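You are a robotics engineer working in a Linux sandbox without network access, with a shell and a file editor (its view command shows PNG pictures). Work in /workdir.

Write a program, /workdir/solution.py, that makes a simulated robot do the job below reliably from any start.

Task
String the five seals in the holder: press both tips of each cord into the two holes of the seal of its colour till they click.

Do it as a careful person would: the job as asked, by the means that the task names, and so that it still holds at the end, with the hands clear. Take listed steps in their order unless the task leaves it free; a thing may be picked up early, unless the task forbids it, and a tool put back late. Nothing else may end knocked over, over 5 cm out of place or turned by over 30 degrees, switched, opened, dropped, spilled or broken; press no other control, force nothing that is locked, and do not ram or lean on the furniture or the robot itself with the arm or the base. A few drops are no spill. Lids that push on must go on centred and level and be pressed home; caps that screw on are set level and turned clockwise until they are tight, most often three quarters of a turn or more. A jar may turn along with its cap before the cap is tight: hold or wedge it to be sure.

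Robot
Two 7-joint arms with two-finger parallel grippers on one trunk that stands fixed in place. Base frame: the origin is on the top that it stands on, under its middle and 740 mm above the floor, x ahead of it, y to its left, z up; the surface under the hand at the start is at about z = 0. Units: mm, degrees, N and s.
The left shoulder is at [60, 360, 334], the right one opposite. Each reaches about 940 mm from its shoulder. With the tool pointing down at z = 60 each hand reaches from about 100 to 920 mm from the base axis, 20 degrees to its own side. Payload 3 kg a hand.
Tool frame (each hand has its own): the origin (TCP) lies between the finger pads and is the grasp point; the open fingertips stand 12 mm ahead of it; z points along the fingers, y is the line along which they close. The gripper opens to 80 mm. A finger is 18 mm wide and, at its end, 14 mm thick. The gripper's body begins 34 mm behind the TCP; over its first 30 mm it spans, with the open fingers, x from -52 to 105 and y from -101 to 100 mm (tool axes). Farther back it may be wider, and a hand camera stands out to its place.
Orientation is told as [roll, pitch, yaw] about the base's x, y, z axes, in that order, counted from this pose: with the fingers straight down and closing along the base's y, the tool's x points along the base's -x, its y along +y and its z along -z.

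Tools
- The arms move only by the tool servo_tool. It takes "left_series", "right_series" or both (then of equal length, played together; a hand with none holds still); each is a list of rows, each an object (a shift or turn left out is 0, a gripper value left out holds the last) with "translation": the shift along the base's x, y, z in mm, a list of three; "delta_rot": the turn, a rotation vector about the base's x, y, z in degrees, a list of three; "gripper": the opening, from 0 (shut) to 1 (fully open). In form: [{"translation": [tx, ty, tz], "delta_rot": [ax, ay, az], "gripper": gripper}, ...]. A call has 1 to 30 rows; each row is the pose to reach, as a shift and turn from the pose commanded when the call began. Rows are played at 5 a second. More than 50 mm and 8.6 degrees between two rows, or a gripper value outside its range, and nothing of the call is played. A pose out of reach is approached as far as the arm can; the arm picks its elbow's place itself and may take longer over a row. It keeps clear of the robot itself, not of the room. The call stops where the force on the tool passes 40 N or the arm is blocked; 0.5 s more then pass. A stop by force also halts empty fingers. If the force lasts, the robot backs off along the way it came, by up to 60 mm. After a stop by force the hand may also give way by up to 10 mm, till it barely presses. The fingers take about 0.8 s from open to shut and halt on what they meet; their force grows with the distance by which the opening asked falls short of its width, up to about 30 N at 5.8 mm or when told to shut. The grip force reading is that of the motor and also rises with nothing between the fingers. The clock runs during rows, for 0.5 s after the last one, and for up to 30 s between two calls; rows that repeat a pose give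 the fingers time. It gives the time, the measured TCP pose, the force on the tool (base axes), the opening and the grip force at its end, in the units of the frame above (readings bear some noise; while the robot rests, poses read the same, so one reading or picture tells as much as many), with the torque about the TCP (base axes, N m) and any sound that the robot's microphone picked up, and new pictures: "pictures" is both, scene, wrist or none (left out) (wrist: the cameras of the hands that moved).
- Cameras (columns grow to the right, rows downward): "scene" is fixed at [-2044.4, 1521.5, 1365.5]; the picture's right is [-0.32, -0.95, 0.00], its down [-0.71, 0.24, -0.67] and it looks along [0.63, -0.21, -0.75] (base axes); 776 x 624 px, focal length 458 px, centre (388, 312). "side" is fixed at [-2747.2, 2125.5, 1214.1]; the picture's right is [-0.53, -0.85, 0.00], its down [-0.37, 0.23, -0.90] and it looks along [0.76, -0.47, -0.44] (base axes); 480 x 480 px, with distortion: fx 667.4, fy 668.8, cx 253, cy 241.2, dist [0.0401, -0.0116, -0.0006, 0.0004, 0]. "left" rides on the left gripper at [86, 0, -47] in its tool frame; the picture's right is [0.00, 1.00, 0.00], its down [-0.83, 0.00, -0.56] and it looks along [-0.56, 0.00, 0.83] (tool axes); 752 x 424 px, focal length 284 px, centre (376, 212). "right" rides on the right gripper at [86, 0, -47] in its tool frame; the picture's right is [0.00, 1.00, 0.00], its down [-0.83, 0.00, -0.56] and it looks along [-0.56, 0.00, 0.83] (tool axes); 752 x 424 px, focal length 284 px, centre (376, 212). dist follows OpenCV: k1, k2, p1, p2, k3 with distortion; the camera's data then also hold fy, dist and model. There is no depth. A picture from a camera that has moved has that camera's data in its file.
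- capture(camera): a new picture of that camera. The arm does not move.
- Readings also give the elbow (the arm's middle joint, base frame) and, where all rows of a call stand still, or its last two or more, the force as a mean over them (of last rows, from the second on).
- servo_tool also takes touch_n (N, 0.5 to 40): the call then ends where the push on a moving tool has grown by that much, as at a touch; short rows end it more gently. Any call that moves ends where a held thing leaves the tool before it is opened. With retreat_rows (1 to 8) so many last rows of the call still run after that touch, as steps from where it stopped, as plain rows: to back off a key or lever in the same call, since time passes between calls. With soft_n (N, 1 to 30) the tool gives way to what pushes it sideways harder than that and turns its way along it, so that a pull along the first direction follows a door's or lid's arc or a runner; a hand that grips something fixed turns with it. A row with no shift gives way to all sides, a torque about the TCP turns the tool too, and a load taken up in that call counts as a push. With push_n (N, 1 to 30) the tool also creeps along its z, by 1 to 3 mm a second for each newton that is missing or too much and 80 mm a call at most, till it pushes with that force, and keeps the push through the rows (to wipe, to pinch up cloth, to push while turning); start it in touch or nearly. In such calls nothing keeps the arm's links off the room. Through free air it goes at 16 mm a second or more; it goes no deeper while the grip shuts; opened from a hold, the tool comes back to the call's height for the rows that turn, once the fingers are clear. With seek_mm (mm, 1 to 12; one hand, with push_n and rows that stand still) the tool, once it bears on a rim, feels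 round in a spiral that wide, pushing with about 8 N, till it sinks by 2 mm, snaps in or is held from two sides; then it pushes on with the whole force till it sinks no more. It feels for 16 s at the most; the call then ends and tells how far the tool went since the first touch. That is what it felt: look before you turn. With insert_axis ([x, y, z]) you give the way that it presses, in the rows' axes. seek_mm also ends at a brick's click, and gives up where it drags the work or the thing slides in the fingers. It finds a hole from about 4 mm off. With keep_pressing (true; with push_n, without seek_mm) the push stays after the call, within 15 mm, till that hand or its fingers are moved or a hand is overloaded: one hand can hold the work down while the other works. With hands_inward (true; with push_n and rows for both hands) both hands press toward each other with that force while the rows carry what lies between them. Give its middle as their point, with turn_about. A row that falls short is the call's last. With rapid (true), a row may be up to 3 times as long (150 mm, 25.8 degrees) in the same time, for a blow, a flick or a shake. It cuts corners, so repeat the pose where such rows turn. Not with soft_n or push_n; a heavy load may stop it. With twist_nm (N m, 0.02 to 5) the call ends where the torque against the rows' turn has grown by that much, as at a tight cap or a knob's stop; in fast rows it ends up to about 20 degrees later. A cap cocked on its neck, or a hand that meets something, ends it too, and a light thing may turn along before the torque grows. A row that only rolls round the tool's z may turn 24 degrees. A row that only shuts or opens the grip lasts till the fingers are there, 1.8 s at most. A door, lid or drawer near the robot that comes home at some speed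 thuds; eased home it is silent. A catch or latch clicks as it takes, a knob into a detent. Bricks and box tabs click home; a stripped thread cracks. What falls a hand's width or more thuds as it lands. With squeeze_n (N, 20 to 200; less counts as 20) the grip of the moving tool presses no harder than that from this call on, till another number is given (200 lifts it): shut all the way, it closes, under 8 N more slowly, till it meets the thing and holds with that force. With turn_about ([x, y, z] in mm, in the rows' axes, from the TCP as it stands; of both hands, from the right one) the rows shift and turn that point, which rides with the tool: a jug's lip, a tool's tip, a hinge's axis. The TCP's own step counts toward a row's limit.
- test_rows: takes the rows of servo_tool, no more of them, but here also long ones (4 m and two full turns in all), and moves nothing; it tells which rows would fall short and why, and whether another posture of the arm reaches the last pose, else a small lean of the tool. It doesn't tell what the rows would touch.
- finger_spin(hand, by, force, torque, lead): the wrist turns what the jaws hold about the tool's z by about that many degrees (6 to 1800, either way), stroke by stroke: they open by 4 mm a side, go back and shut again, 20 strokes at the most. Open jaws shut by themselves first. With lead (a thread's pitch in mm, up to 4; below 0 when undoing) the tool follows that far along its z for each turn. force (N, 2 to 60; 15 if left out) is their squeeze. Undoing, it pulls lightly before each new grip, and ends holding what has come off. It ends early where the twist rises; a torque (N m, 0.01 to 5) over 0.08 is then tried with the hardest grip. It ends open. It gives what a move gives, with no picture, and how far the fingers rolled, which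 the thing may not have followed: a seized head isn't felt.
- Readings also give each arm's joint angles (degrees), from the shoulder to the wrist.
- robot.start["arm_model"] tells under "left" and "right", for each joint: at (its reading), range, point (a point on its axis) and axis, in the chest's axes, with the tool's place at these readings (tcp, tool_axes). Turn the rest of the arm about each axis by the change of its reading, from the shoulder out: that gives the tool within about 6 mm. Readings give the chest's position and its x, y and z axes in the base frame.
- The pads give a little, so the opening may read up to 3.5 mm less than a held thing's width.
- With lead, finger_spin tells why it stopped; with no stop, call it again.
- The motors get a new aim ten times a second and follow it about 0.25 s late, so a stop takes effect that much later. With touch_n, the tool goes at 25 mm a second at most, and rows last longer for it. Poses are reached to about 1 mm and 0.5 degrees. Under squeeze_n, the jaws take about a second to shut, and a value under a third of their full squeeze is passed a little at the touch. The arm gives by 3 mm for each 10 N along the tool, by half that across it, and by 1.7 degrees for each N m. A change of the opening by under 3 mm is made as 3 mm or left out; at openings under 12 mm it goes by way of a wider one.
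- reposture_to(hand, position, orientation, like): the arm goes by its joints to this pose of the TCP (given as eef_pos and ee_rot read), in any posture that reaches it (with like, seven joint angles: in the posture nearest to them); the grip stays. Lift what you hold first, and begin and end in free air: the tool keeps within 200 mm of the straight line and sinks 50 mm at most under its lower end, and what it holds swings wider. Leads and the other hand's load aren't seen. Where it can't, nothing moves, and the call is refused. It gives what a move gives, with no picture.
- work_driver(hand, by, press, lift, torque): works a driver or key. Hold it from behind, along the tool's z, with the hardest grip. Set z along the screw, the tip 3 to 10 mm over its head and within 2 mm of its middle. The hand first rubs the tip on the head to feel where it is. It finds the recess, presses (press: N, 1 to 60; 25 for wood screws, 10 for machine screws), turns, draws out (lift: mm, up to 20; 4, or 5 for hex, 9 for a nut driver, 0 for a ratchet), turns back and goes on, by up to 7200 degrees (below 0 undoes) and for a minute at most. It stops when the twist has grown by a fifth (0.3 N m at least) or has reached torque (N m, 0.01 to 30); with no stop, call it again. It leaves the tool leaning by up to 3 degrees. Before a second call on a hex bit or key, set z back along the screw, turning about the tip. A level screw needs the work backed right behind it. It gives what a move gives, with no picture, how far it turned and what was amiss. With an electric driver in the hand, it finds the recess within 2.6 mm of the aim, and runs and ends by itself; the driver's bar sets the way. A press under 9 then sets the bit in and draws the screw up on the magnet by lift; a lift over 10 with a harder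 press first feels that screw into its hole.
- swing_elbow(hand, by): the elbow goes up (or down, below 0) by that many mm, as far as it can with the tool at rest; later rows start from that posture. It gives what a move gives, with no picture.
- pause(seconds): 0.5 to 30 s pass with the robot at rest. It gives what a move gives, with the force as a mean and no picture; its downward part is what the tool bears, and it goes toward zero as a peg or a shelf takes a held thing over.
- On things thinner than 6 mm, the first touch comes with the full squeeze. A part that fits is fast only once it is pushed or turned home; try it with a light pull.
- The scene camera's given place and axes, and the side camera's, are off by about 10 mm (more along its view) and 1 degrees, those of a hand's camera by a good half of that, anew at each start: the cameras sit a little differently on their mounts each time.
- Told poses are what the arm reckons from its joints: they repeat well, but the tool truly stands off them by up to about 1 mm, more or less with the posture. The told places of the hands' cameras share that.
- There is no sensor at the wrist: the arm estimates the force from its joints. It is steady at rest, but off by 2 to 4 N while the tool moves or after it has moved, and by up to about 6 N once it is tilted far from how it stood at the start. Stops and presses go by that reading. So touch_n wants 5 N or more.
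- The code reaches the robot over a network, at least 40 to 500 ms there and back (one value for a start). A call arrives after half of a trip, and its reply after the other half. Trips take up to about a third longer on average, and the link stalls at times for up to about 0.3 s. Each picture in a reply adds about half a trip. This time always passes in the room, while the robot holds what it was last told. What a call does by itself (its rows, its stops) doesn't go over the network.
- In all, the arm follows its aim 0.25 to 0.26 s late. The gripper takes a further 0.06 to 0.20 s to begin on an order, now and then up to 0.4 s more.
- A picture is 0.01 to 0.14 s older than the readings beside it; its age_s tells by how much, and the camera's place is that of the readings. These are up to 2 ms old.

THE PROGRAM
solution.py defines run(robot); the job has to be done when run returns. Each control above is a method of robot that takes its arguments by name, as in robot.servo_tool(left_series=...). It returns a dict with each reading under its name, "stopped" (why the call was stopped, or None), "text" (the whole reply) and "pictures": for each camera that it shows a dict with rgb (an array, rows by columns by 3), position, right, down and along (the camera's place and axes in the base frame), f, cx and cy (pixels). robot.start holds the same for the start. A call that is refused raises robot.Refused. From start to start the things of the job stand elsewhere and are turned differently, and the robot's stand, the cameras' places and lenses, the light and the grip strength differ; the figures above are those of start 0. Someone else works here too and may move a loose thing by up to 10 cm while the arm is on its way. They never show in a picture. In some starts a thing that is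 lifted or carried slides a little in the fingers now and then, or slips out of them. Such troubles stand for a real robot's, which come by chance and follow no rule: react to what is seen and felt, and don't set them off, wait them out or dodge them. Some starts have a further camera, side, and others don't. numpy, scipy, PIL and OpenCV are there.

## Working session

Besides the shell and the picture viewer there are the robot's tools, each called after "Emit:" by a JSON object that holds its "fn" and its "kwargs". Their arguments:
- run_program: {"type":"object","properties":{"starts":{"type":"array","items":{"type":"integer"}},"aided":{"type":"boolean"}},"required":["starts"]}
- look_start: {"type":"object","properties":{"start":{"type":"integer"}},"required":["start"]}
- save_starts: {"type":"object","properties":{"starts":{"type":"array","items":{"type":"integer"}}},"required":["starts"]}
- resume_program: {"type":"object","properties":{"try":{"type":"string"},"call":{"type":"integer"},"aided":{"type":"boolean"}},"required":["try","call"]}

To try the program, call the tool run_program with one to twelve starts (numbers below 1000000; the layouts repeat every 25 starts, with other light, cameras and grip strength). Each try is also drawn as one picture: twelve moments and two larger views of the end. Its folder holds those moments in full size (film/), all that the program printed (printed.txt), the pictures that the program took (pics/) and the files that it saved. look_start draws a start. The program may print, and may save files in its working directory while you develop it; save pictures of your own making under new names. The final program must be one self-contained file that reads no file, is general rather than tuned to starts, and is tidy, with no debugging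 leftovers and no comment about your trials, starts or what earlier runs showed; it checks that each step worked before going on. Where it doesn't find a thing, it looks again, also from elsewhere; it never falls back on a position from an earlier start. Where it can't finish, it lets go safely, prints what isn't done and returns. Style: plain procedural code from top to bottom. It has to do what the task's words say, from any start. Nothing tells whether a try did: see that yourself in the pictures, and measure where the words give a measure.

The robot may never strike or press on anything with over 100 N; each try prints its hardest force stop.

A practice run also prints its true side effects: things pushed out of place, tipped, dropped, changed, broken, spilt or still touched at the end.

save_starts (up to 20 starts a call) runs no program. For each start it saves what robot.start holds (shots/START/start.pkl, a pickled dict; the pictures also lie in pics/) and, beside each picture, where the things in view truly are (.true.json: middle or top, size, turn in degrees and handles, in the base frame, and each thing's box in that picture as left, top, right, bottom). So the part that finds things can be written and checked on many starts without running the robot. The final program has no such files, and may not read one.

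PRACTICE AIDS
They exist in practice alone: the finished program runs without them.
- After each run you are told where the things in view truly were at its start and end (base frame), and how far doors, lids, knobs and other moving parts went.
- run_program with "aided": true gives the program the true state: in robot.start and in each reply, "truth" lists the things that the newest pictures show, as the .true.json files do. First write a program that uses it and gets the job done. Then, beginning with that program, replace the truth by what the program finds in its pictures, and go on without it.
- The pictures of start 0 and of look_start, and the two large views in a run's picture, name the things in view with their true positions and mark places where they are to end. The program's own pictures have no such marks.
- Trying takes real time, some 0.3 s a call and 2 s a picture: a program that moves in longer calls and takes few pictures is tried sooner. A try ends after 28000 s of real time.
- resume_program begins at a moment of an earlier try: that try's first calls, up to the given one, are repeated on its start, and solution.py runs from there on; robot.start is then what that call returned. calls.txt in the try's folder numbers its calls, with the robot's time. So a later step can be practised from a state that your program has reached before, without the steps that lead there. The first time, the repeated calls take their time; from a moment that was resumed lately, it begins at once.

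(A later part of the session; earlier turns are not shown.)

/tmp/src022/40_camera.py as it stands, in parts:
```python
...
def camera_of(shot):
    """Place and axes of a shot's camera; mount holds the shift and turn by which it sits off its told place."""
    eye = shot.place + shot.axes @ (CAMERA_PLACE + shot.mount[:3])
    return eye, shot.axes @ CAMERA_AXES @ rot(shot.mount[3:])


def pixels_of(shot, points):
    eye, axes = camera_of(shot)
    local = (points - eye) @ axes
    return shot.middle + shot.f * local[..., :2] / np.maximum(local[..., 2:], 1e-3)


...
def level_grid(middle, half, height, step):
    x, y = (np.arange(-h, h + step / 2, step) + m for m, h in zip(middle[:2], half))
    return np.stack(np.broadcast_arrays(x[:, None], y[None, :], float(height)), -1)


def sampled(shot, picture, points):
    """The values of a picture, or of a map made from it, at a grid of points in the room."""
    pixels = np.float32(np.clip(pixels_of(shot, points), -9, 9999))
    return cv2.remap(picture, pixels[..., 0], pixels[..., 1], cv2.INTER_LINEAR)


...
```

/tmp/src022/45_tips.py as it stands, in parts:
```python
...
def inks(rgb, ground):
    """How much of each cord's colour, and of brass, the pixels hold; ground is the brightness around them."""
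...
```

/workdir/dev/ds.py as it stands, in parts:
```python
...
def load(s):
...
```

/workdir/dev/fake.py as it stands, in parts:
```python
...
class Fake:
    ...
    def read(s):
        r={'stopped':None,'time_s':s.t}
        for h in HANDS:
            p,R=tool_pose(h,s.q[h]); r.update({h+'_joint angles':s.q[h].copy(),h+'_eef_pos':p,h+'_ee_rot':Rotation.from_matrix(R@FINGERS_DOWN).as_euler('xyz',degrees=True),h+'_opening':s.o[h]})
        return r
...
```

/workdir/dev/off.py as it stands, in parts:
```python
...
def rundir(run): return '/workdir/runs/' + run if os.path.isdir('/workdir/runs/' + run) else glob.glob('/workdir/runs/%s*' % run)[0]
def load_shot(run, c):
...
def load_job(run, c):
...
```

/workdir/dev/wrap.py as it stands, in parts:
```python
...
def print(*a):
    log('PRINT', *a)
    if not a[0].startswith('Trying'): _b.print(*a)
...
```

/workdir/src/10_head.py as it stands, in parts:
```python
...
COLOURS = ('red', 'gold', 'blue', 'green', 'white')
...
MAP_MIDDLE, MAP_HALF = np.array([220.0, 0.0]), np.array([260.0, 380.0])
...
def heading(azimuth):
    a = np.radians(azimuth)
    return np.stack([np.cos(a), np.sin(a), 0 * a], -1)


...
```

View /tmp/v.png

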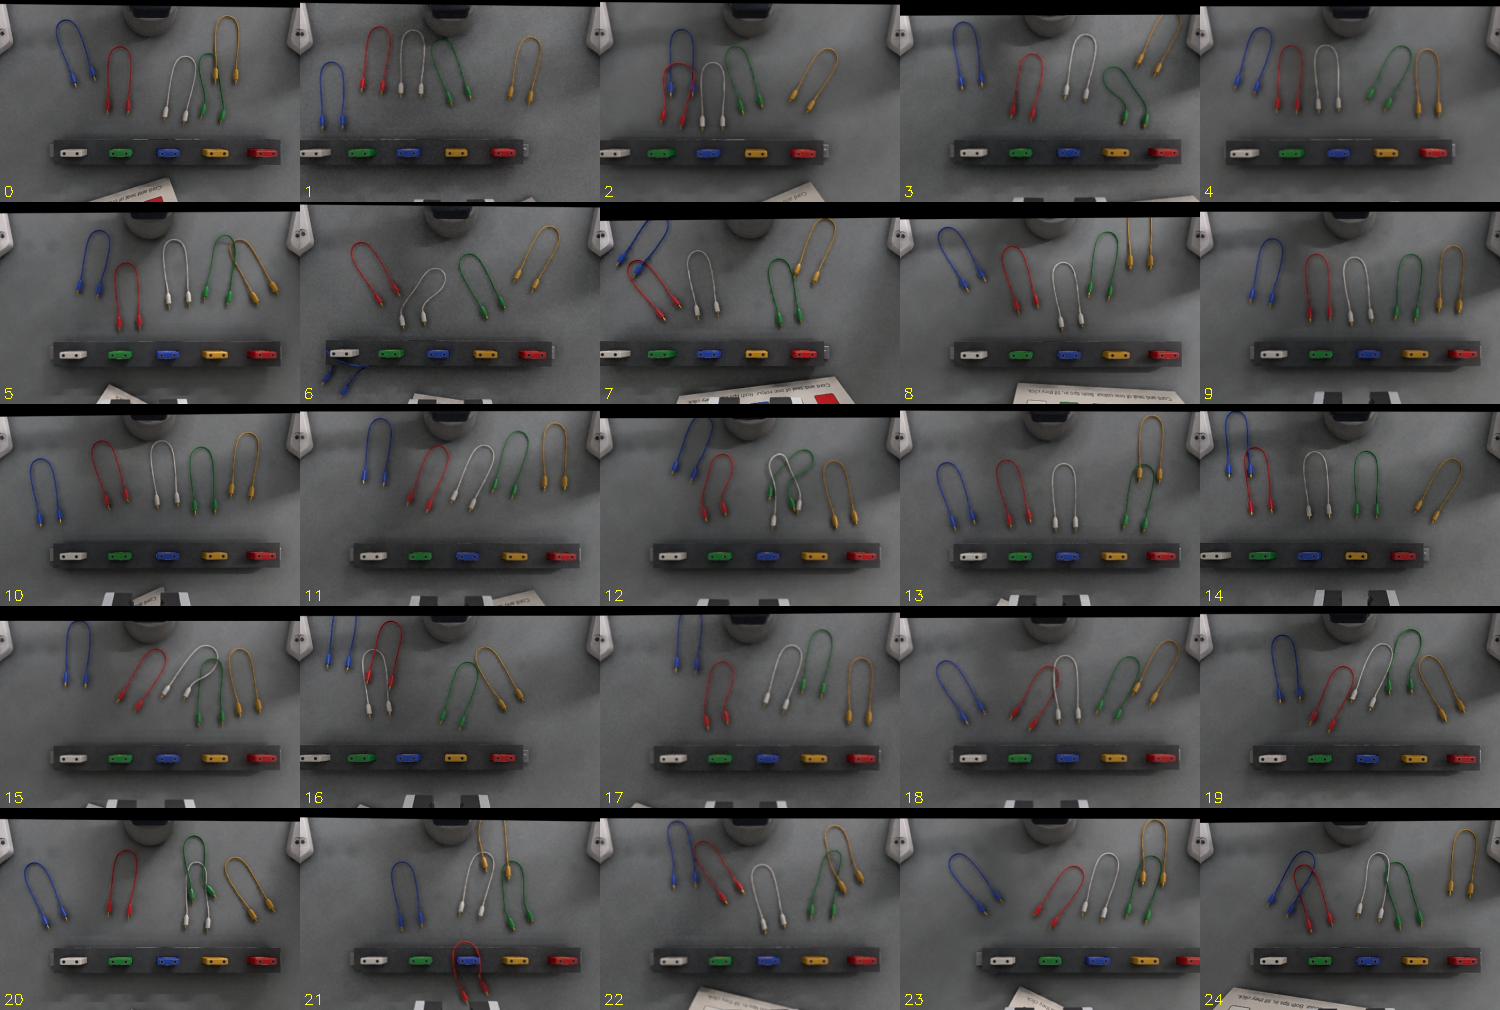

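```bash
cd /workdir && cat src/40_camera.py src/45_tips.py
```

```text
# ---------------------------------------------------------------- pictures

def new_shot(picture, place, axes, opening, mount):
    """A picture in colours that count from the bench's grey, with the tool pose that it was taken from."""
    rgb = np.asarray(picture['rgb'], np.float32)
    sample = rgb[::4, ::4].reshape(-1, 3) + 1
    light = sample.mean(1, keepdims=True)
    rgb = rgb / (np.median(sample / light, 0) * np.median(light))
    return SimpleNamespace(rgb=rgb, place=place, axes=axes, mount=mount, opening=opening,
                           f=picture['f'], middle=np.array([picture['cx'], picture['cy']]) - 0.5)


def look(job, hand):
    note(job, job.robot.pause(seconds=0.5))
    picture = job.robot.capture(camera=hand)['pictures'][hand]
    job.last_shot[hand] = new_shot(picture, *pose(job, hand), job.now[hand + '_opening'], job.mount[hand])
    return job.last_shot[hand]


def camera_of(shot):
    """Place and axes of a shot's camera; mount holds the shift and turn by which it sits off its told place."""
    eye = shot.place + shot.axes @ (CAMERA_PLACE + shot.mount[:3])
    return eye, shot.axes @ CAMERA_AXES @ rot(shot.mount[3:])


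def pixels_of(shot, points):
    eye, axes = camera_of(shot)
    local = (points - eye) @ axes
    return shot.middle + shot.f * local[..., :2] / np.maximum(local[..., 2:], 1e-3)


def across_view(shot, point):
    return unit(np.cross(UP, point - camera_of(shot)[0]))


def in_sight(shot):
    """The mask of the pixels that the fingers do not cover."""
    mask = np.ones(shot.rgb.shape[:2], np.uint8)
    for side in (1, -1):
        for part in FINGER_OUTLINE:
            corners = np.array([(x, side * (shot.opening / 2 + y), z) for half, y, z in part for x in (-half, half)])
            pixels = pixels_of(shot, shot.place + corners @ shot.axes.T)
            cv2.fillConvexPoly(mask, cv2.convexHull(np.int32(np.round(pixels))), 0)
    return mask


def level_grid(middle, half, height, step):
    x, y = (np.arange(-h, h + step / 2, step) + m for m, h in zip(middle[:2], half))
    return np.stack(np.broadcast_arrays(x[:, None], y[None, :], float(height)), -1)


def sampled(shot, picture, points):
    """The values of a picture, or of a map made from it, at a grid of points in the room."""
    pixels = np.float32(np.clip(pixels_of(shot, points), -9, 9999))
    return cv2.remap(picture, pixels[..., 0], pixels[..., 1], cv2.INTER_LINEAR)


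def disc(radius, step, hollow=-9.0):
    n = int(radius / step) + 1
    r = step * np.hypot(*np.mgrid[-n:n + 1, -n:n + 1])
    weight = np.clip((radius - r) / step + 0.5, 0, 1) * np.clip((r - hollow) / step + 0.5, 0, 1)
    return np.float32(weight / weight.sum())


def peaks(score, least, apart):
    top = (score >= cv2.dilate(score, np.ones((2 * apart + 1,) * 2))) & (score > least)
    found = np.argwhere(top)
    return found[np.argsort(-score[top])]


# ---------------------------------------------------------------- seals

def holes_in(shot, middle, half):
    """The dark round spots at the height of the seals' tops within some area."""
    step = 0.5
    grid = level_grid(middle, half, SEAL_TOP, step)
    value = sampled(shot, shot.rgb * in_sight(shot)[..., None], grid).max(2)
    inner = cv2.filter2D(value, -1, disc(1.6, step))
    soft = cv2.GaussianBlur(value, (0, 0), 1.2)
    around = np.min([np.roll(soft, np.int32(np.round(heading(a)[:2] * 4.1 / step)), (0, 1)) for a in range(0, 360, 30)], 0)
    depth = cv2.GaussianBlur(cv2.filter2D(value, -1, disc(3.8, step, 2.6)) - cv2.filter2D(value, -1, disc(2.6, step)), (0, 0), 1)
    holes = []
    for i, j in peaks(np.float32(depth * (around > 1.2 * inner + 0.08)), 0.05, 6)[:60]:
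        patch = depth[i - 1:i + 2, j - 1:j + 2]
        if patch.shape == (3, 3):
            slip = [(p[2] - p[0]) / max(4 * p[1] - 2 * p[0] - 2 * p[2], 1e-6) for p in (patch[:, 1], patch[1])]
            holes.append(grid[i, j] + step * np.append(np.clip(slip, -1, 1), 0))
    return holes


def colour_name(rgb):
    tint = rgb / rgb.sum()
    return min(COLOURS, key=lambda colour: np.linalg.norm(tint - TINTS[colour]))


def seals_in(shot, middle, half):
    """The seals that show both their holes, each as the two holes' places, by colour."""
    holes = holes_in(shot, middle, half)
    best = {}
    for a in holes:
        for b in holes:
            if b[1] - a[1] > HOLE_OFFSET and abs(np.linalg.norm(b - a) / (2 * HOLE_OFFSET) - 1) < 0.12:
                across = np.cross(UP, unit(b - a))
                between = np.array([[a + t * (b - a) + s * across for t in (0.25, 0.4, 0.5, 0.6, 0.75)] for s in (-2, 0, 2)])
                beside = np.array([[(a + b) / 2 + s * across for s in (-10, 10)]])
                top, off = sampled(shot, shot.rgb, between).reshape(-1, 3), sampled(shot, shot.rgb, beside)
                value = top.max(1)
                flaw = value.std() / value.mean() + 0.3 * off.max(2).min() / value.mean()
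                colour = colour_name(top.mean(0))
                if flaw < best.get(colour, (0.3,))[0]:
                    best[colour] = flaw, np.array([a, b])
    return {colour: pair for colour, (_, pair) in best.items()}


def fit_mount(shots, sightings):
    """Finds how a camera sits on its hand from the holes seen in differently turned shots; gives the holes."""
    mount = shots[0].mount
    colours = [colour for colour in COLOURS if any(colour in seen for seen in sightings)]
    first = [np.median([seen[colour] for seen in sightings if colour in seen], 0) for colour in colours]
    marks = [(shot, colours.index(colour), pixels_of(shot, pair))
             for shot, seen in zip(shots, sightings) for colour, pair in seen.items()]

    def holes_of(x):
        return np.dstack([x[7:].reshape(-1, 2, 2), np.full((len(colours), 2), SEAL_TOP + x[6])])

    def misfit(x):
        mount[:] = x[:6]
        holes = holes_of(x)
        return np.concatenate([x[:7] / MOUNT_SPREAD] + [(pixels_of(shot, holes[k]) - seen).ravel() / 0.6 for shot, k, seen in marks])

    x = np.concatenate([mount, [0], np.array(first)[..., :2].ravel()])
    for loss in ('soft_l1', 'cauchy'):
        x = least_squares(misfit, x, loss=loss, f_scale=3).x
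    error = np.abs(misfit(x)[7:]).reshape(-1, 4).max(1) * 0.6
    return dict(zip(colours, holes_of(x))), error


# ---------------------------------------------------------------- the chart

def chart_points(foot, azimuth, across, up):
    """Places on the chart's board; foot and azimuth may be stacks."""
    back, side = heading(azimuth)[..., None, :], heading(azimuth + 90)[..., None, :]
    slope = np.sin(np.radians(CHART_LEAN)) * back + np.cos(np.radians(CHART_LEAN)) * UP
    return foot[..., None, :] + np.asarray(across)[:, None] * side + np.asarray(up)[:, None] * slope


def find_chart(shots, front):
    """The middle of the chart's lower edge and the way that it leans, from its bright outline, or None."""
    n, half = 14, CHART_WIDTH / 2
    rim = np.array([(a, 0, 0, 1) for a in np.linspace(8 - half, half - 8, 2 * n)]
                   + [(s * half, u, -s, 0) for s in (1, -1) for u in np.linspace(10, 130, n)])
    lights = [in_sight(shot) * (9 + np.log(np.maximum(cv2.GaussianBlur(shot.rgb.min(2), (0, 0), 1), 1))) for shot in shots]

    def contrast(guess, reach):
        total = 0
        for shot, light in zip(shots, lights):
            inside, outside = (sampled(shot, light, chart_points(guess * [1, 1, 0], guess[:, 2], *(rim[:, :2] + r * rim[:, 2:]).T))
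                               for r in (reach, -reach))
            total += np.where(np.minimum(inside, outside) > 8.9, np.clip(inside - outside, -0.3, 0.3), 0).mean(1)
        return total / len(shots)

    guess = np.mgrid[front:500:7, -300:301:8, -40:41:3].reshape(3, -1).T.astype(float)
    score = np.concatenate([contrast(part, 6) for part in np.array_split(guess, 12)])
    guess = guess[score.argmax()] + np.mgrid[-8:9:2, -10:11:2, -4:5].reshape(3, -1).T
    score = contrast(guess, 3)
    best = guess[score.argmax()]
    return (best * [1, 1, 0], best[2]) if score.max() > 0.08 else None


# ---------------------------------------------------------------- cords and tips

def inks(rgb, ground):
    """How much of each cord's colour, and of brass, the pixels hold; ground is the brightness around them."""
    light = rgb.mean(-1)
    chroma = (rgb - light[..., None]) / (3 * light[..., None] + 0.3)
    hues = np.float32([TINTS[colour] for colour in COLOURS[:4]]) - np.float32(1 / 3)
    amount = chroma @ np.float32(unit(hues)).T
    nearest = amount.argmax(-1)
    ink = {colour: np.clip(1.7 * amount[..., k] / np.linalg.norm(hues[k]) - 0.25, 0, 1) * (nearest == k)
           for k, colour in enumerate(COLOURS[:4])}
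    ink['brass'] = np.clip(amount[..., 1] / 0.09 - 0.25, 0, 1) * (nearest == 1)
    ink['white'] = np.clip((light / (ground + 0.05) - 1.15) / 0.55, 0, 1) * np.clip(2.5 - amount.max(-1) / 0.03, 0, 1)
    return ink


def ground_of(light):
    return cv2.medianBlur(np.uint8(np.clip(100 * light, 0, 255)), 31) / np.float32(100)


def hidden_by(shot, solids, mask):
    """Clears the pixels of a mask that some boxes cover."""
    signs = np.mgrid[-1:2:2, -1:2:2, -1:2:2].reshape(3, -1).T
    eye, view = camera_of(shot)
    for centre, axes, half, _ in solids:
        corners = centre + (signs * half) @ axes.T
        if ((corners - eye) @ view[:, 2]).min() > 5:
            cv2.fillConvexPoly(mask, cv2.convexHull(np.int32(np.round(pixels_of(shot, corners)))), 0)
    return mask


def ink_maps(shot, grid, screens):
    """The inks on a level grid with a step of 1 mm, leaving out what lies behind the fingers or some boxes."""
    rgb = sampled(shot, shot.rgb, grid)
    seen = sampled(shot, np.float32(hidden_by(shot, screens, in_sight(shot))), grid) > 0.99
    ground = ground_of(np.where(seen, rgb.mean(2), 1))
    return {name: np.float32(ink * seen) for name, ink in inks(rgb, ground).items()}


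def best_match(ink, grid, colour, cell):
    """Where near a cell, and how turned, the pattern of a tip fits the inks best."""
    along, across, of_colour, of_brass = np.float32(TIP_MARKS).T
    trials = np.mgrid[-5:9, -1:2, 0:360:10].reshape(3, -1).T
    ahead, aside = heading(trials[:, 2])[:, None, :2], heading(trials[:, 2] + 90)[:, None, :2]
    spots = np.float32(cell + (trials[:, :1] + along)[..., None] * ahead + (trials[:, 1:2] + across)[..., None] * aside)
    score = (cv2.remap(ink[colour], spots[..., 1], spots[..., 0], cv2.INTER_LINEAR) @ of_colour
             + cv2.remap(ink['brass'], spots[..., 1], spots[..., 0], cv2.INTER_LINEAR) @ of_brass)
    t, s, azimuth = trials[score.argmax()]
    centre = grid[tuple(cell)] + t * heading(azimuth) + s * heading(azimuth + 90)
    return SimpleNamespace(colour=colour, centre=centre, way=heading(azimuth), score=score.max())


def tips_on(ink, grid, colour):
    """The tips of one colour on a map of inks, the likeliest first."""
    cells, kept = peaks(cv2.GaussianBlur(ink[colour], (0, 0), 2.8), 0.5, 3)[:40], []
    for tip in sorted((best_match(ink, grid, colour, cell) for cell in cells), key=lambda tip: -tip.score):
        if tip.score > 0.7 and all(np.linalg.norm(barrel_of(tip) - barrel_of(other)) > 7 for other in kept):
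            kept.append(tip)
    return kept


def thin_lines(shot):
    """For each colour, a map of the thin lines of it in a shot."""
    ink, brush = inks(shot.rgb, ground_of(shot.rgb.mean(2))), np.uint8(disc(3.2, 1) > 0)
    return {colour: cv2.GaussianBlur(cv2.morphologyEx(np.float32(ink[colour]), cv2.MORPH_TOPHAT, brush) * in_sight(shot), (0, 0), 1)
            for colour in COLOURS}


def cord_at(shots, colour, points):
    """How plainly some shots, all but one of them and three at least, show a cord at a grid of points in the room."""
    values = np.array([sampled(shot, shot.lines[colour], points) for shot in shots])
    return values.sum(0) * ((values > 0.2).sum(0) >= max(len(shots) - 1, 3))


def stretches_in(shots, colour, middle, solids):
    """The straight stretches of a cord round a place and clear of some solids, told like tips, each with the cords that crowd it."""
    for shot in shots:
        shot.lines = thin_lines(shot)
    room = middle * [1, 1, 0] + np.mgrid[-70:70:1.5, -70:70:1.5, 1:90:1.5].reshape(3, -1, 60).T
    others = np.vstack([room[cord_at(shots, other, room) > 0] for other in COLOURS if other != colour])
    plainness = cord_at(shots, colour, room)
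    cloud = room[plainness > 0][np.argsort(-plainness[plainness > 0])]
    ways = np.array([direction(azimuth, pitch) for azimuth in range(0, 180, 8) for pitch in range(-88, 89, 8)])
    pixels = np.array([pixels_of(shot, cloud) for shot in shots])
    left, explained, stretches = distance_to(solids, cloud) > 0, False, []
    while left.any():
        centre = cloud[left.argmax()]
        lines = cord_at(shots, colour, centre + ways[:, None] * np.arange(-8, 9, 2)[:, None])
        way, line = ways[lines.mean(1).argmax()], lines[lines.mean(1).argmax()]
        if line.mean() > 0.7 * line.max():
            astray = np.linalg.norm(np.cross(cloud - centre, way), axis=1) > 4 + np.linalg.norm(cloud - centre, axis=1) / 2
            stretches.append(SimpleNamespace(colour=colour, centre=centre, way=way, crowd=np.vstack([others, cloud[astray][::5]])))
        explained |= np.linalg.norm(pixels - pixels[:, [left.argmax()]], axis=2) < 7
        left &= (np.linalg.norm(cloud - centre, axis=1) > 7) & (explained.sum(0) < 2)
    return stretches


def barrel_of(tip):
    return tip.centre - 3 * tip.way


def outline_gap(shot, pixels, centre, way, profile):
    """How far pixels lie outside the picture of a round, convex part of a tip."""
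    fan = heading(np.arange(0, 360, 15.0))[:, :2]
    side = unit(np.cross(way, [0.01, 0.02, 1]))
    ring = fan @ [side, np.cross(way, side)]
    outline = pixels_of(shot, np.concatenate([centre + t * way + r * ring for t, r in profile]))
    ahead = unit(outline[-len(fan):].mean(0) - outline[:len(fan)].mean(0))
    normals = (fan @ [ahead, ahead[::-1] * [-1, 1]]).T
    return (pixels @ normals - (outline @ normals).max(0)).max(1)


def patch_round(shot, centre, way, profile):
    """The visible pixels within the picture of a round body, with their inks."""
    rows, columns = np.nonzero(in_sight(shot))
    pixels = np.stack([columns, rows], 1)
    pixels = pixels[np.abs(pixels - pixels_of(shot, centre)).max(1) < 100]
    pixels = pixels[outline_gap(shot, pixels, centre, way, profile) < 0]
    if len(pixels) < 100:
        raise Setback('the tip is out of sight')
    rgb = shot.rgb[pixels[:, 1], pixels[:, 0]]
    return SimpleNamespace(shot=shot, pixels=pixels, ink=inks(rgb, np.percentile(rgb.mean(1), 40)))


def covered_by(patch, centre, way):
    """How far a tip's barrel and its pin would cover each pixel of a patch."""
    barrel, pin = (0.5 - 0.5 * np.tanh(outline_gap(patch.shot, patch.pixels, centre, way, profile))
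                   for profile in (BARREL_PROFILE, PIN_PROFILE))
    return barrel, pin * (1 - barrel)


def mismatch(patch, colour, centre, way):
    barrel, pin = covered_by(patch, centre, way)
    if colour == 'gold':
        return barrel + 0.7 * pin - patch.ink['gold']
    return np.concatenate([barrel - patch.ink[colour], 0.7 * (pin - patch.ink['brass'])])


def direction(azimuth, pitch):
    return np.cos(np.radians(pitch)) * heading(azimuth) + np.sin(np.radians(pitch)) * UP


def fit_tip(shots, tip):
    """Refines the place and direction of a tip till its outline fits some shots."""
    x = np.append(tip.centre, [azimuth_of(tip.way), 0])
    for _ in range(2):
        patches = [patch_round(shot, x[:3], direction(*x[3:]), [(-13, 7), (-9, 9), (8, 9), (19, 5)]) for shot in shots]

        def misfit(x):
            return np.concatenate([mismatch(patch, tip.colour, x[:3], direction(*x[3:])) for patch in patches] + [x[4:] / 20])

        x = least_squares(misfit, x, x_scale=[1, 1, 1, 5, 5], loss='soft_l1', f_scale=0.4, max_nfev=20).x
    return SimpleNamespace(colour=tip.colour, centre=x[:3], way=direction(*x[3:]))


def lowest_of(centre, way):
    """The height of the lowest point of a tip."""
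    return centre[2] + min(t * way[2] - r * np.hypot(*way[:2]) for t, r in BARREL_PROFILE + PIN_PROFILE)


def slide_in(shots, held):
    """How far a held tip has slid along itself and aside, from the edges that all of some shots show round its pin."""
    step = 0.25
    t, s = np.mgrid[-4:25:step, -7:7:step]
    points = held.centre + t[..., None] * held.way + s[..., None] * np.array([0, 1, 0])
    views = [sampled(shot, shot.rgb, shot.place + points @ shot.axes.T) for shot in shots]
    slopes = np.array([np.gradient(cv2.GaussianBlur(np.log(view + 0.15), (0, 0), 1), step, axis=(0, 1)) for view in views])
    along, across = np.minimum(np.linalg.norm(slopes, axis=-1), 0.6).min(0)
    brass = np.min([inks(view, 1)['brass'] for view in views], 0)
    slides = np.mgrid[-7:7.1:step, -2:2.1:step].reshape(2, -1).T

    def mean_at(values, marks):
        cells = np.int32(np.round((slides[:, None] + [(a, k * b) for a, b in marks for k in (1, -1)] - [t[0, 0], s[0, 0]]) / step))
        return values[cells[..., 0], cells[..., 1]].mean(1)

    pin = mean_at(brass, [(a, 0.6) for a in (6.5, 8, 9.5, 11, 12.5)])
    score = (mean_at(across, [(a, PIN_RADIUS) for a in (6.5, 8, 9.5, 11)] + [(12.5, 1.4), (13.7, 0.9), (3.5, 4), (4.5, 4)])
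             + mean_at(along, [(TIP_SHOULDER, 2.6), (TIP_SHOULDER, 3.3), (TIP_END, 0)]) * 0.6
             + pin * 0.4 - np.linalg.norm(slides, axis=1) * 0.01)
    return slides[score.argmax()], pin[score.argmax()]


def standing_fits(shot, hole):
    """How well the edges in a low shot fit a tip that is home in a hole, and one that stands out of it."""
    step = 0.25
    up, aside = np.mgrid[-4:34:step, -10:10:step]
    view = sampled(shot, shot.rgb, hole + up[..., None] * UP + aside[..., None] * across_view(shot, hole))
    rise, run = np.gradient(cv2.GaussianBlur(np.log(view + 0.15), (0, 0), 1), step, axis=(0, 1))
    lift, shift, lean = np.mgrid[-0.5:8.1:0.5, -2.5:2.6:step, -0.06:0.07:0.03]
    taper = TIP_SHOULDER - TIP_TAPER
    marks = [(height, BARREL_RADIUS, 0) for height in (1.5, 2.5, 3.5, 5, 7, 9, 11, 12, 13)]
    marks += [(taper + t, BARREL_RADIUS - 0.37 * t, 20) for t in range(1, 6)] + [(-0.7, radius, 90) for radius in (2, 3.2)]
    fit = 0
    for (height, radius, slant), side in product(marks, (1, -1)):
        out, high = heading(slant)[:2] * [side, 1]
        across, along = (np.linalg.norm(slope, axis=-1) + 0.01 for slope in (out * run + high * rise, out * rise - high * run))
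        row, column = np.int32(np.round([(lift + height - up[0, 0]) / step, (shift + lean * height + side * radius - aside[0, 0]) / step]))
        fit = fit + (np.maximum(across - along, 0) / np.sqrt(across))[row, column] / (2 * len(marks))
    return fit[lift <= 1.5].max(), fit[lift >= 3].max()


def crossing(a, b, through_a, through_b):
    """Where two lines of sight come nearest each other, and how near."""
    u, v = unit(through_a - a), unit(through_b - b)
    s, t = np.linalg.lstsq(np.stack([u, -v], 1), b - a, rcond=None)[0]
    return (a + s * u + b + t * v) / 2, np.linalg.norm(a + s * u - b - t * v)
```

```bash
cd /workdir && cat src/20_kin.py | sed -n 1,211p | grep -n "def \|loop" ; sed -n '/^def loop_solids/,/^def /p;/^def surroundings/,/^def /p;/^def job_solids/,/^def /p' src/20_kin.py; cat dev/wrap.py dev/off.py dev/sub.py dev/build.sh; cat /tmp/p14.py
```

```text
3:def shoulder(hand):
7:def turned(axes, about, angle):
17:def link_frames(hand, q):
35:def tool_pose(hand, q):
40:def tool_places(hand, q):
44:def joint_room(q):
48:def postures(hand, place, axes, step=3.0):
77:def shifted(hand, q, shift, turn=np.zeros(3)):
94:def body_frames(hand, q):
99:def arm_balls(opening):
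116:def box(centre, half, axes=np.eye(3)):
120:def rod(a, b, radius):
128:def distance_to(solids, points):
140:def base_solids(hand, spare=0):
145:def mast_solids():
149:def bench_solids():
156:def chart_solids(foot, azimuth, half_width):
164:def idle_arm_solids(hand, q):
173:def job_solids(job):
179:def loop_solids(job):
180:    """The room in which the loops of the strung seals may hang."""
185:def surroundings(job, hand, other_posture=PARKED):
192:def clearances(hand, q, solids, opening):
def job_solids(job):
    """The holder, the seals, the chart and the tips that stand in the seals."""
    standing = [holes[k] for colour, holes in job.holes.items() for k in job.filled[colour]]
    return sum(job.things.values(), []) + [rod(hole, hole + 17 * UP, BARREL_RADIUS + 0.5) for hole in standing]


def loop_solids(job):
def loop_solids(job):
    """The room in which the loops of the strung seals may hang."""
    middles = [holes.mean(0) for colour, holes in job.holes.items() if len(job.filled[colour]) == 2]
    return [rod(middle - 20 * UP - 35 * job.back, middle - 20 * UP + 35 * job.back, 85) for middle in middles]


def surroundings(job, hand, other_posture=PARKED):
def surroundings(job, hand, other_posture=PARKED):
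    """All that one arm has to keep clear of, apart from itself."""
    other = OTHER[hand]
    return (bench_solids() + mast_solids() + base_solids(other, 40) + idle_arm_solids(other, other_posture)
            + job_solids(job))


def clearances(hand, q, solids, opening):


# ---- practice only
import pickle as _pk, time as _time, builtins as _b
np.set_printoptions(precision=1, suppress=True, linewidth=250, legacy='1.25')
_S = SimpleNamespace(job=None, n=0, truth=[], f=None, calls=0)
def log(*a):
    if _S.f is None: _S.f = open('log.txt', 'w')
    _b.print('%4d c%d' % (_S.job.now['time_s'], _S.calls), *a, file=_S.f, flush=True)
def print(*a):
    log('PRINT', *a)
    if not a[0].startswith('Trying'): _b.print(*a)
def truth(job, x):
    if isinstance(x, str):
        return [t['centre'] for t in _S.truth if t['name'] == x + ' seal']
    T = [t for t in _S.truth if t['name'] == x.colour + ' cord tip']
    if not T: return ''
    t = min(T, key=lambda t: np.linalg.norm(t['centre'] - x.centre))
    return 'T-me %s yaw %s tilt %s' % (t['centre'] - x.centre, t.get('yaw'), t.get('tilt'))
class _R:
    def __init__(s, r): s.r = r; s.start = r.start; s.Refused = r.Refused
    def __getattr__(s, name):
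        def call(**k):
            try: out = getattr(s.r, name)(**k)
            except s.Refused as e:
                log('REFUSED', name, str(e)[:30], k.get('hand'), joints(_S.job, k.get('hand', 'left')).round().tolist(), np.round(k.get('like', [])).tolist()); raise
            s_ = out.get('stopped'); _S.calls += 1
            if 'truth' in out: _S.truth = out['truth']
            if s_ and 'as much as was asked' not in s_: log('STOPPED', name, s_[:90], *[out.get(_S.job.hand + k) for k in ('_joint angles', '_eef_pos', '_wrist_force', '_ft_torque')], s_[90:400])
            for key in out:
                if 'out of reach' in key: log('SHORT', str(out[key])[:150])
            if out.get('heard'): log('HEARD', out['heard'])
            if 'heard' not in out and any(w in out.get('text', '') for w in ('snap', 'pop', 'thud')): log('TEXTHEARD', out['text'][-200:])
            return out
        return call
_new_job, _look, _survey = new_job, look, survey
def new_job(robot):
    _S.job = _new_job(_R(robot)); return _S.job
def look(job, hand):
    shot = _look(job, hand)
    _pk.dump(dict({k: v for k, v in vars(shot).items() if k != 'rgb'}, truth=_S.truth, hand=hand, q=joints(job, hand), held=job.held), open('shot%03d.pkl' % _S.calls, 'wb'))
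    return shot
def watch(job, what):
    if len(job.filled[job.colour]) + (what in ('pushed', 'opened')) < 2: return
    stale = [t['centre'] for t in _S.truth if t['name'] == job.colour + ' cord tip']
    look(job, job.hand)
    tips = [t['centre'] for t in _S.truth if t['name'] in (job.colour + ' cord tip', job.colour + ' seal', job.colour + ' cord')]
    log('watch', what, 'PROUD' * any(t[2] > 62 for t in _S.truth and [t['centre'] for t in _S.truth if t['name'] == job.colour + ' cord tip']), tips, stale)
def _save(job, name):
    d = {k: v for k, v in vars(job).items() if k not in ('robot', 'grid', 'ink', 'last_shot', 'tips')}
    d['now'] = {k: v for k, v in job.now.items() if k not in ('pictures', 'text', 'arm_model')}
    _pk.dump(d, open(name + '%03d.pkl' % _S.calls, 'wb'))
def survey(job, colours):
    _save(job, 'job')
    return _survey(job, colours)
import sys, glob, pickle, re, os
sys.path.insert(0, '/workdir')
import numpy as np
src = ''.join(open(f).read() for f in sorted(glob.glob('/workdir/src/*.py')))
exec(compile(src, '/workdir/solution.py', 'exec'))
np.set_printoptions(precision=1, suppress=True, linewidth=200, legacy='1.25')
def log(*a): print(*a)
def truth(*a): return ''
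def watch(*a): pass
num = lambda f: int(re.findall(r'\d+', os.path.basename(f))[0])
def rundir(run): return '/workdir/runs/' + run if os.path.isdir('/workdir/runs/' + run) else glob.glob('/workdir/runs/%s*' % run)[0]
def load_shot(run, c):
    d = rundir(run)
    shots = sorted(map(num, glob.glob(d + '/shot*.pkl')))
    pics = sorted([f for f in glob.glob(d + '/pics/*.png') if num(f) > 0], key=num)
    k = int(np.argmin([abs(s - c) for s in shots]))
    s = pickle.load(open(d + '/shot%03d.pkl' % shots[k], 'rb'))
    rgb = cv2.imread(pics[k])[..., ::-1]
    shot = new_shot(dict(rgb=rgb, f=s['f'], cx=s['middle'][0] + .5, cy=s['middle'][1] + .5), s['place'], s['axes'], s['opening'], s['mount'])
    shot.truth, shot.hand, shot.raw, shot.q = s['truth'], s['hand'], rgb, s.get('q')
    return shot
def load_job(run, c):
    d = rundir(run)
    n = max(k for k in map(num, glob.glob(d + '/job*.pkl')) if k <= c)
    job = SimpleNamespace(**pickle.load(open(d + '/job%03d.pkl' % n, 'rb')))
    job.grid = level_grid(MAP_MIDDLE, MAP_HALF, BARREL_RADIUS, 1)
    m = min(k for k in map(num, glob.glob(d + '/shot*.pkl')) if k > n)
    shot = load_shot(run, m)
    job.pulls = dict.fromkeys(COLOURS, 0); job.barred = {h: [] for h in HANDS}; job.last_shot = dict.fromkeys(HANDS, shot); job.missed = [m for m in job.missed if len(m) == 2]
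    found, job.ink = tips_in(job, shot, COLOURS, job.grid)
    job.tips = {c: [t for t in found[c] if t.score > 1.15][:2 - len(job.filled[c])] for c in COLOURS}
    return job
def worst(way, q):
    m = shortfalls(way, q, 0)
    B = arm_balls(15); nb = len(B)
    for qq, r in zip(q, m):
        k = r.argmax()
        print(qq.round(), tool_pose(way.hand, qq)[0].round(), round(r[k], 1), B[k] if k < nb else 'joint %d' % (k - nb + 1) if k < nb + 7 else 'fence %d' % (k - nb - 7))
def sub(f, a, b):
    f = '/workdir/' + f
    s = open(f).read(); assert s.count(a) == 1, (f, a, s.count(a)); open(f, 'w').write(s.replace(a, b))
def redef(f, name, text):
    import re
    f = '/workdir/' + f
    s = open(f).read()
    m = re.search(r'^def %s\(.*?(?=^\n\n|\Z)' % name, s, re.S | re.M)
    assert m, name
    end = m.end() + (2 if not text else 0)
    open(f, 'w').write(s[:m.start()] + text.lstrip('\n') + s[end:])
#!/bin/bash
cd /workdir
if [ "$1" = final ]; then cat src/*.py | grep -v '#D$' > solution.py; else cat src/*.py dev/wrap.py $@ > solution.py; fi
python3 -m py_compile solution.py && wc -l solution.py
exec(open('/workdir/dev/off.py').read())
runs={}
for d in sorted(glob.glob('/workdir/runs/02[236]_*')):
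    runs[int(d.split('start')[1])%25]=os.path.basename(d)
ims=[]
for k in sorted(runs):
    d=runs[k]; first=min(map(num,glob.glob(rundir(d)+'/job*.pkl')))
    m=min(x for x in map(num,glob.glob(rundir(d)+'/shot*.pkl')) if x>first)
    s=load_shot(d,m); g=level_grid(np.array([175.,0]),(195,290),2,1.0)
    a=np.uint8(np.clip(sampled(s,s.rgb,g)*90,0,255))[...,::-1].copy()
    a=cv2.resize(a,(300,202),interpolation=cv2.INTER_AREA)
    cv2.putText(a,str(k),(3,196),0,0.5,(0,255,255),1); ims.append(a)
cv2.imwrite('/tmp/v.png',np.vstack([np.hstack(ims[i:i+5]) for i in range(0,25,5)]))
```

```bash
cd /workdir && cat > /tmp/p15.py <<'EOF'
exec(open('/workdir/dev/off.py').read())
from multiprocessing import Pool
def one(d):
    try:
        d=os.path.basename(d); first=min(map(num,glob.glob(rundir(d)+'/job*.pkl')))
        job=load_job(d,first); s=job.last_shot['left']
        return d,{c:np.float16(job.ink[c]) for c in COLOURS},np.float16(sampled(s,s.rgb,job.grid))
    except Exception as e: return None
ds=sorted(glob.glob('/workdir/runs/02[0-6]_*')+glob.glob('/workdir/runs/01[6-9]_*'))
with Pool(4) as p: R=[r for r in p.map(one,ds) if r]
pickle.dump(R,open('/tmp/inks.pkl','wb')); print(len(R))
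EOF
time python3 /tmp/p15.py; nproc
cat > /tmp/p16.py <<'EOF'
exec(open('/workdir/dev/off.py').read())
R=pickle.load(open('/tmp/inks.pkl','rb'))
def gaps_in(ink):
    x,y=np.float32(np.indices(ink.shape))
    soft=cv2.GaussianBlur(ink,(0,0),0.7)
    best=0
    for a in range(0,180,10):
        w=heading(a)
        side=[np.min([cv2.remap(soft,y+np.float32(k*t*w[1]),x+np.float32(k*t*w[0]),cv2.INTER_LINEAR) for t in (7,10)],0) for k in (1,-1)]
        best=np.maximum(best,np.minimum(*side))
    return np.maximum(best-soft,0)
out={}
for d,ink,rgb in R:
    ink={c:np.float32(v[40:300,100:660]) for c,v in ink.items()}
    g={c:gaps_in(ink[c]) for c in COLOURS}
    for a,b in combinations(COLOURS,2):
        ab,ba=(ink[a]*g[b]).sum(),(ink[b]*g[a]).sum()
        if max(ab,ba)>0.15: out.setdefault((int(d.split('start')[1])%25,a,b),[]).append('%.1f/%.1f'%(ab,ba))
for k in sorted(out): print(k,*out[k])
EOF
time python3 /tmp/p16.py
```

```text
80
2
(0, 'gold', 'green') 0.3/0.4
(2, 'red', 'blue') 8.6/1.4 7.5/1.7 12.1/2.9 11.4/2.9 4.0/1.3
(5, 'gold', 'green') 0.7/5.5 0.7/8.9 1.5/3.6
(7, 'red', 'blue') 0.6/3.7 0.5/3.7 0.3/2.1 0.6/4.4
(8, 'gold', 'white') 1.6/0.0
(12, 'green', 'white') 0.0/2.8 0.4/4.3 0.1/2.5
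(13, 'gold', 'green') 1.2/0.4 1.2/0.2 1.1/0.0 1.0/0.2
(14, 'red', 'blue') 0.5/4.1 0.8/5.3 0.4/2.6 0.9/4.2
(15, 'green', 'white') 0.0/0.7 0.0/0.4
(16, 'gold', 'white') 0.2/0.0
(16, 'red', 'white') 1.5/0.0 1.6/0.0 1.0/0.0
(18, 'red', 'white') 0.8/1.7 0.4/1.0 0.7/1.7
(20, 'green', 'white') 0.1/0.4 0.6/1.2
(21, 'gold', 'green') 1.4/0.3 1.4/0.2 2.6/0.1 2.3/0.4 1.0/0.1
(21, 'gold', 'white') 0.6/0.0 0.7/0.0 1.1/0.0 1.1/0.1 0.5/0.0
(21, 'red', 'white') 0.2/0.0
(22, 'gold', 'green') 4.7/1.0 0.9/0.3 0.7/0.2
(23, 'gold', 'green') 1.4/0.1 1.4/0.2 0.9/0.1 0.4/0.1 1.2/0.1
(24, 'green', 'white') 0.2/1.9 0.0/2.6
(24, 'red', 'blue') 4.5/2.7 5.0/5.2
real	0m7.665s
user	0m11.383s
sys	0m2.448s

real	0m11.738s
user	0m18.502s
sys	0m3.515s
```

```bash
cd /workdir && cat > /tmp/p17.py <<'EOF'
exec(open('/workdir/dev/off.py').read())
R=pickle.load(open('/tmp/inks.pkl','rb'))
cases=[(0,'gold','green'),(2,'red','blue'),(5,'gold','green'),(7,'red','blue'),(12,'green','white'),(13,'gold','green'),(14,'red','blue'),(15,'green','white'),(16,'red','white'),(18,'red','white'),(20,'green','white'),(21,'gold','green'),(22,'gold','green'),(24,'green','white'),(24,'red','blue')]
ims=[]
for k,a,b in cases:
    d,ink,rgb=[r for r in R if int(r[0].split('start')[1])%25==k][-1]
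    bl=lambda c: cv2.GaussianBlur(np.float32(ink[c]),(0,0),14)
    p=bl(a)*bl(b); p[300:]=0
    i,j=np.unravel_index(p.argmax(),p.shape); pt=level_grid(MAP_MIDDLE,MAP_HALF,2,1)[i,j]
    first=min(map(num,glob.glob(rundir(d)+'/job*.pkl')))
    best=None
    for n in sorted(map(num,glob.glob(rundir(d)+'/shot*.pkl'))):
        s=load_shot(d,n); px=pixels_of(s,pt); e=camera_of(s)
        if 40<px[0]<712 and 40<px[1]<330:
            dist=(pt-e[0])@e[1][:,2]
            if best is None or dist<best[0]: best=dist,s
        if n>first: break
    s=best[1]
    im=np.uint8(np.clip(sampled(s,s.rgb,level_grid(pt,(40,40),2,0.3))*110,0,255))[...,::-1].copy()
    cv2.putText(im,str(k),(3,16),0,0.5,(0,255,255),1); ims.append(im)
cv2.imwrite('/tmp/v.png',np.vstack([np.hstack(ims[i:i+5]) for i in range(0,15,5)]))
EOF
python3 /tmp/p17.py
```

```text
(no output)
```

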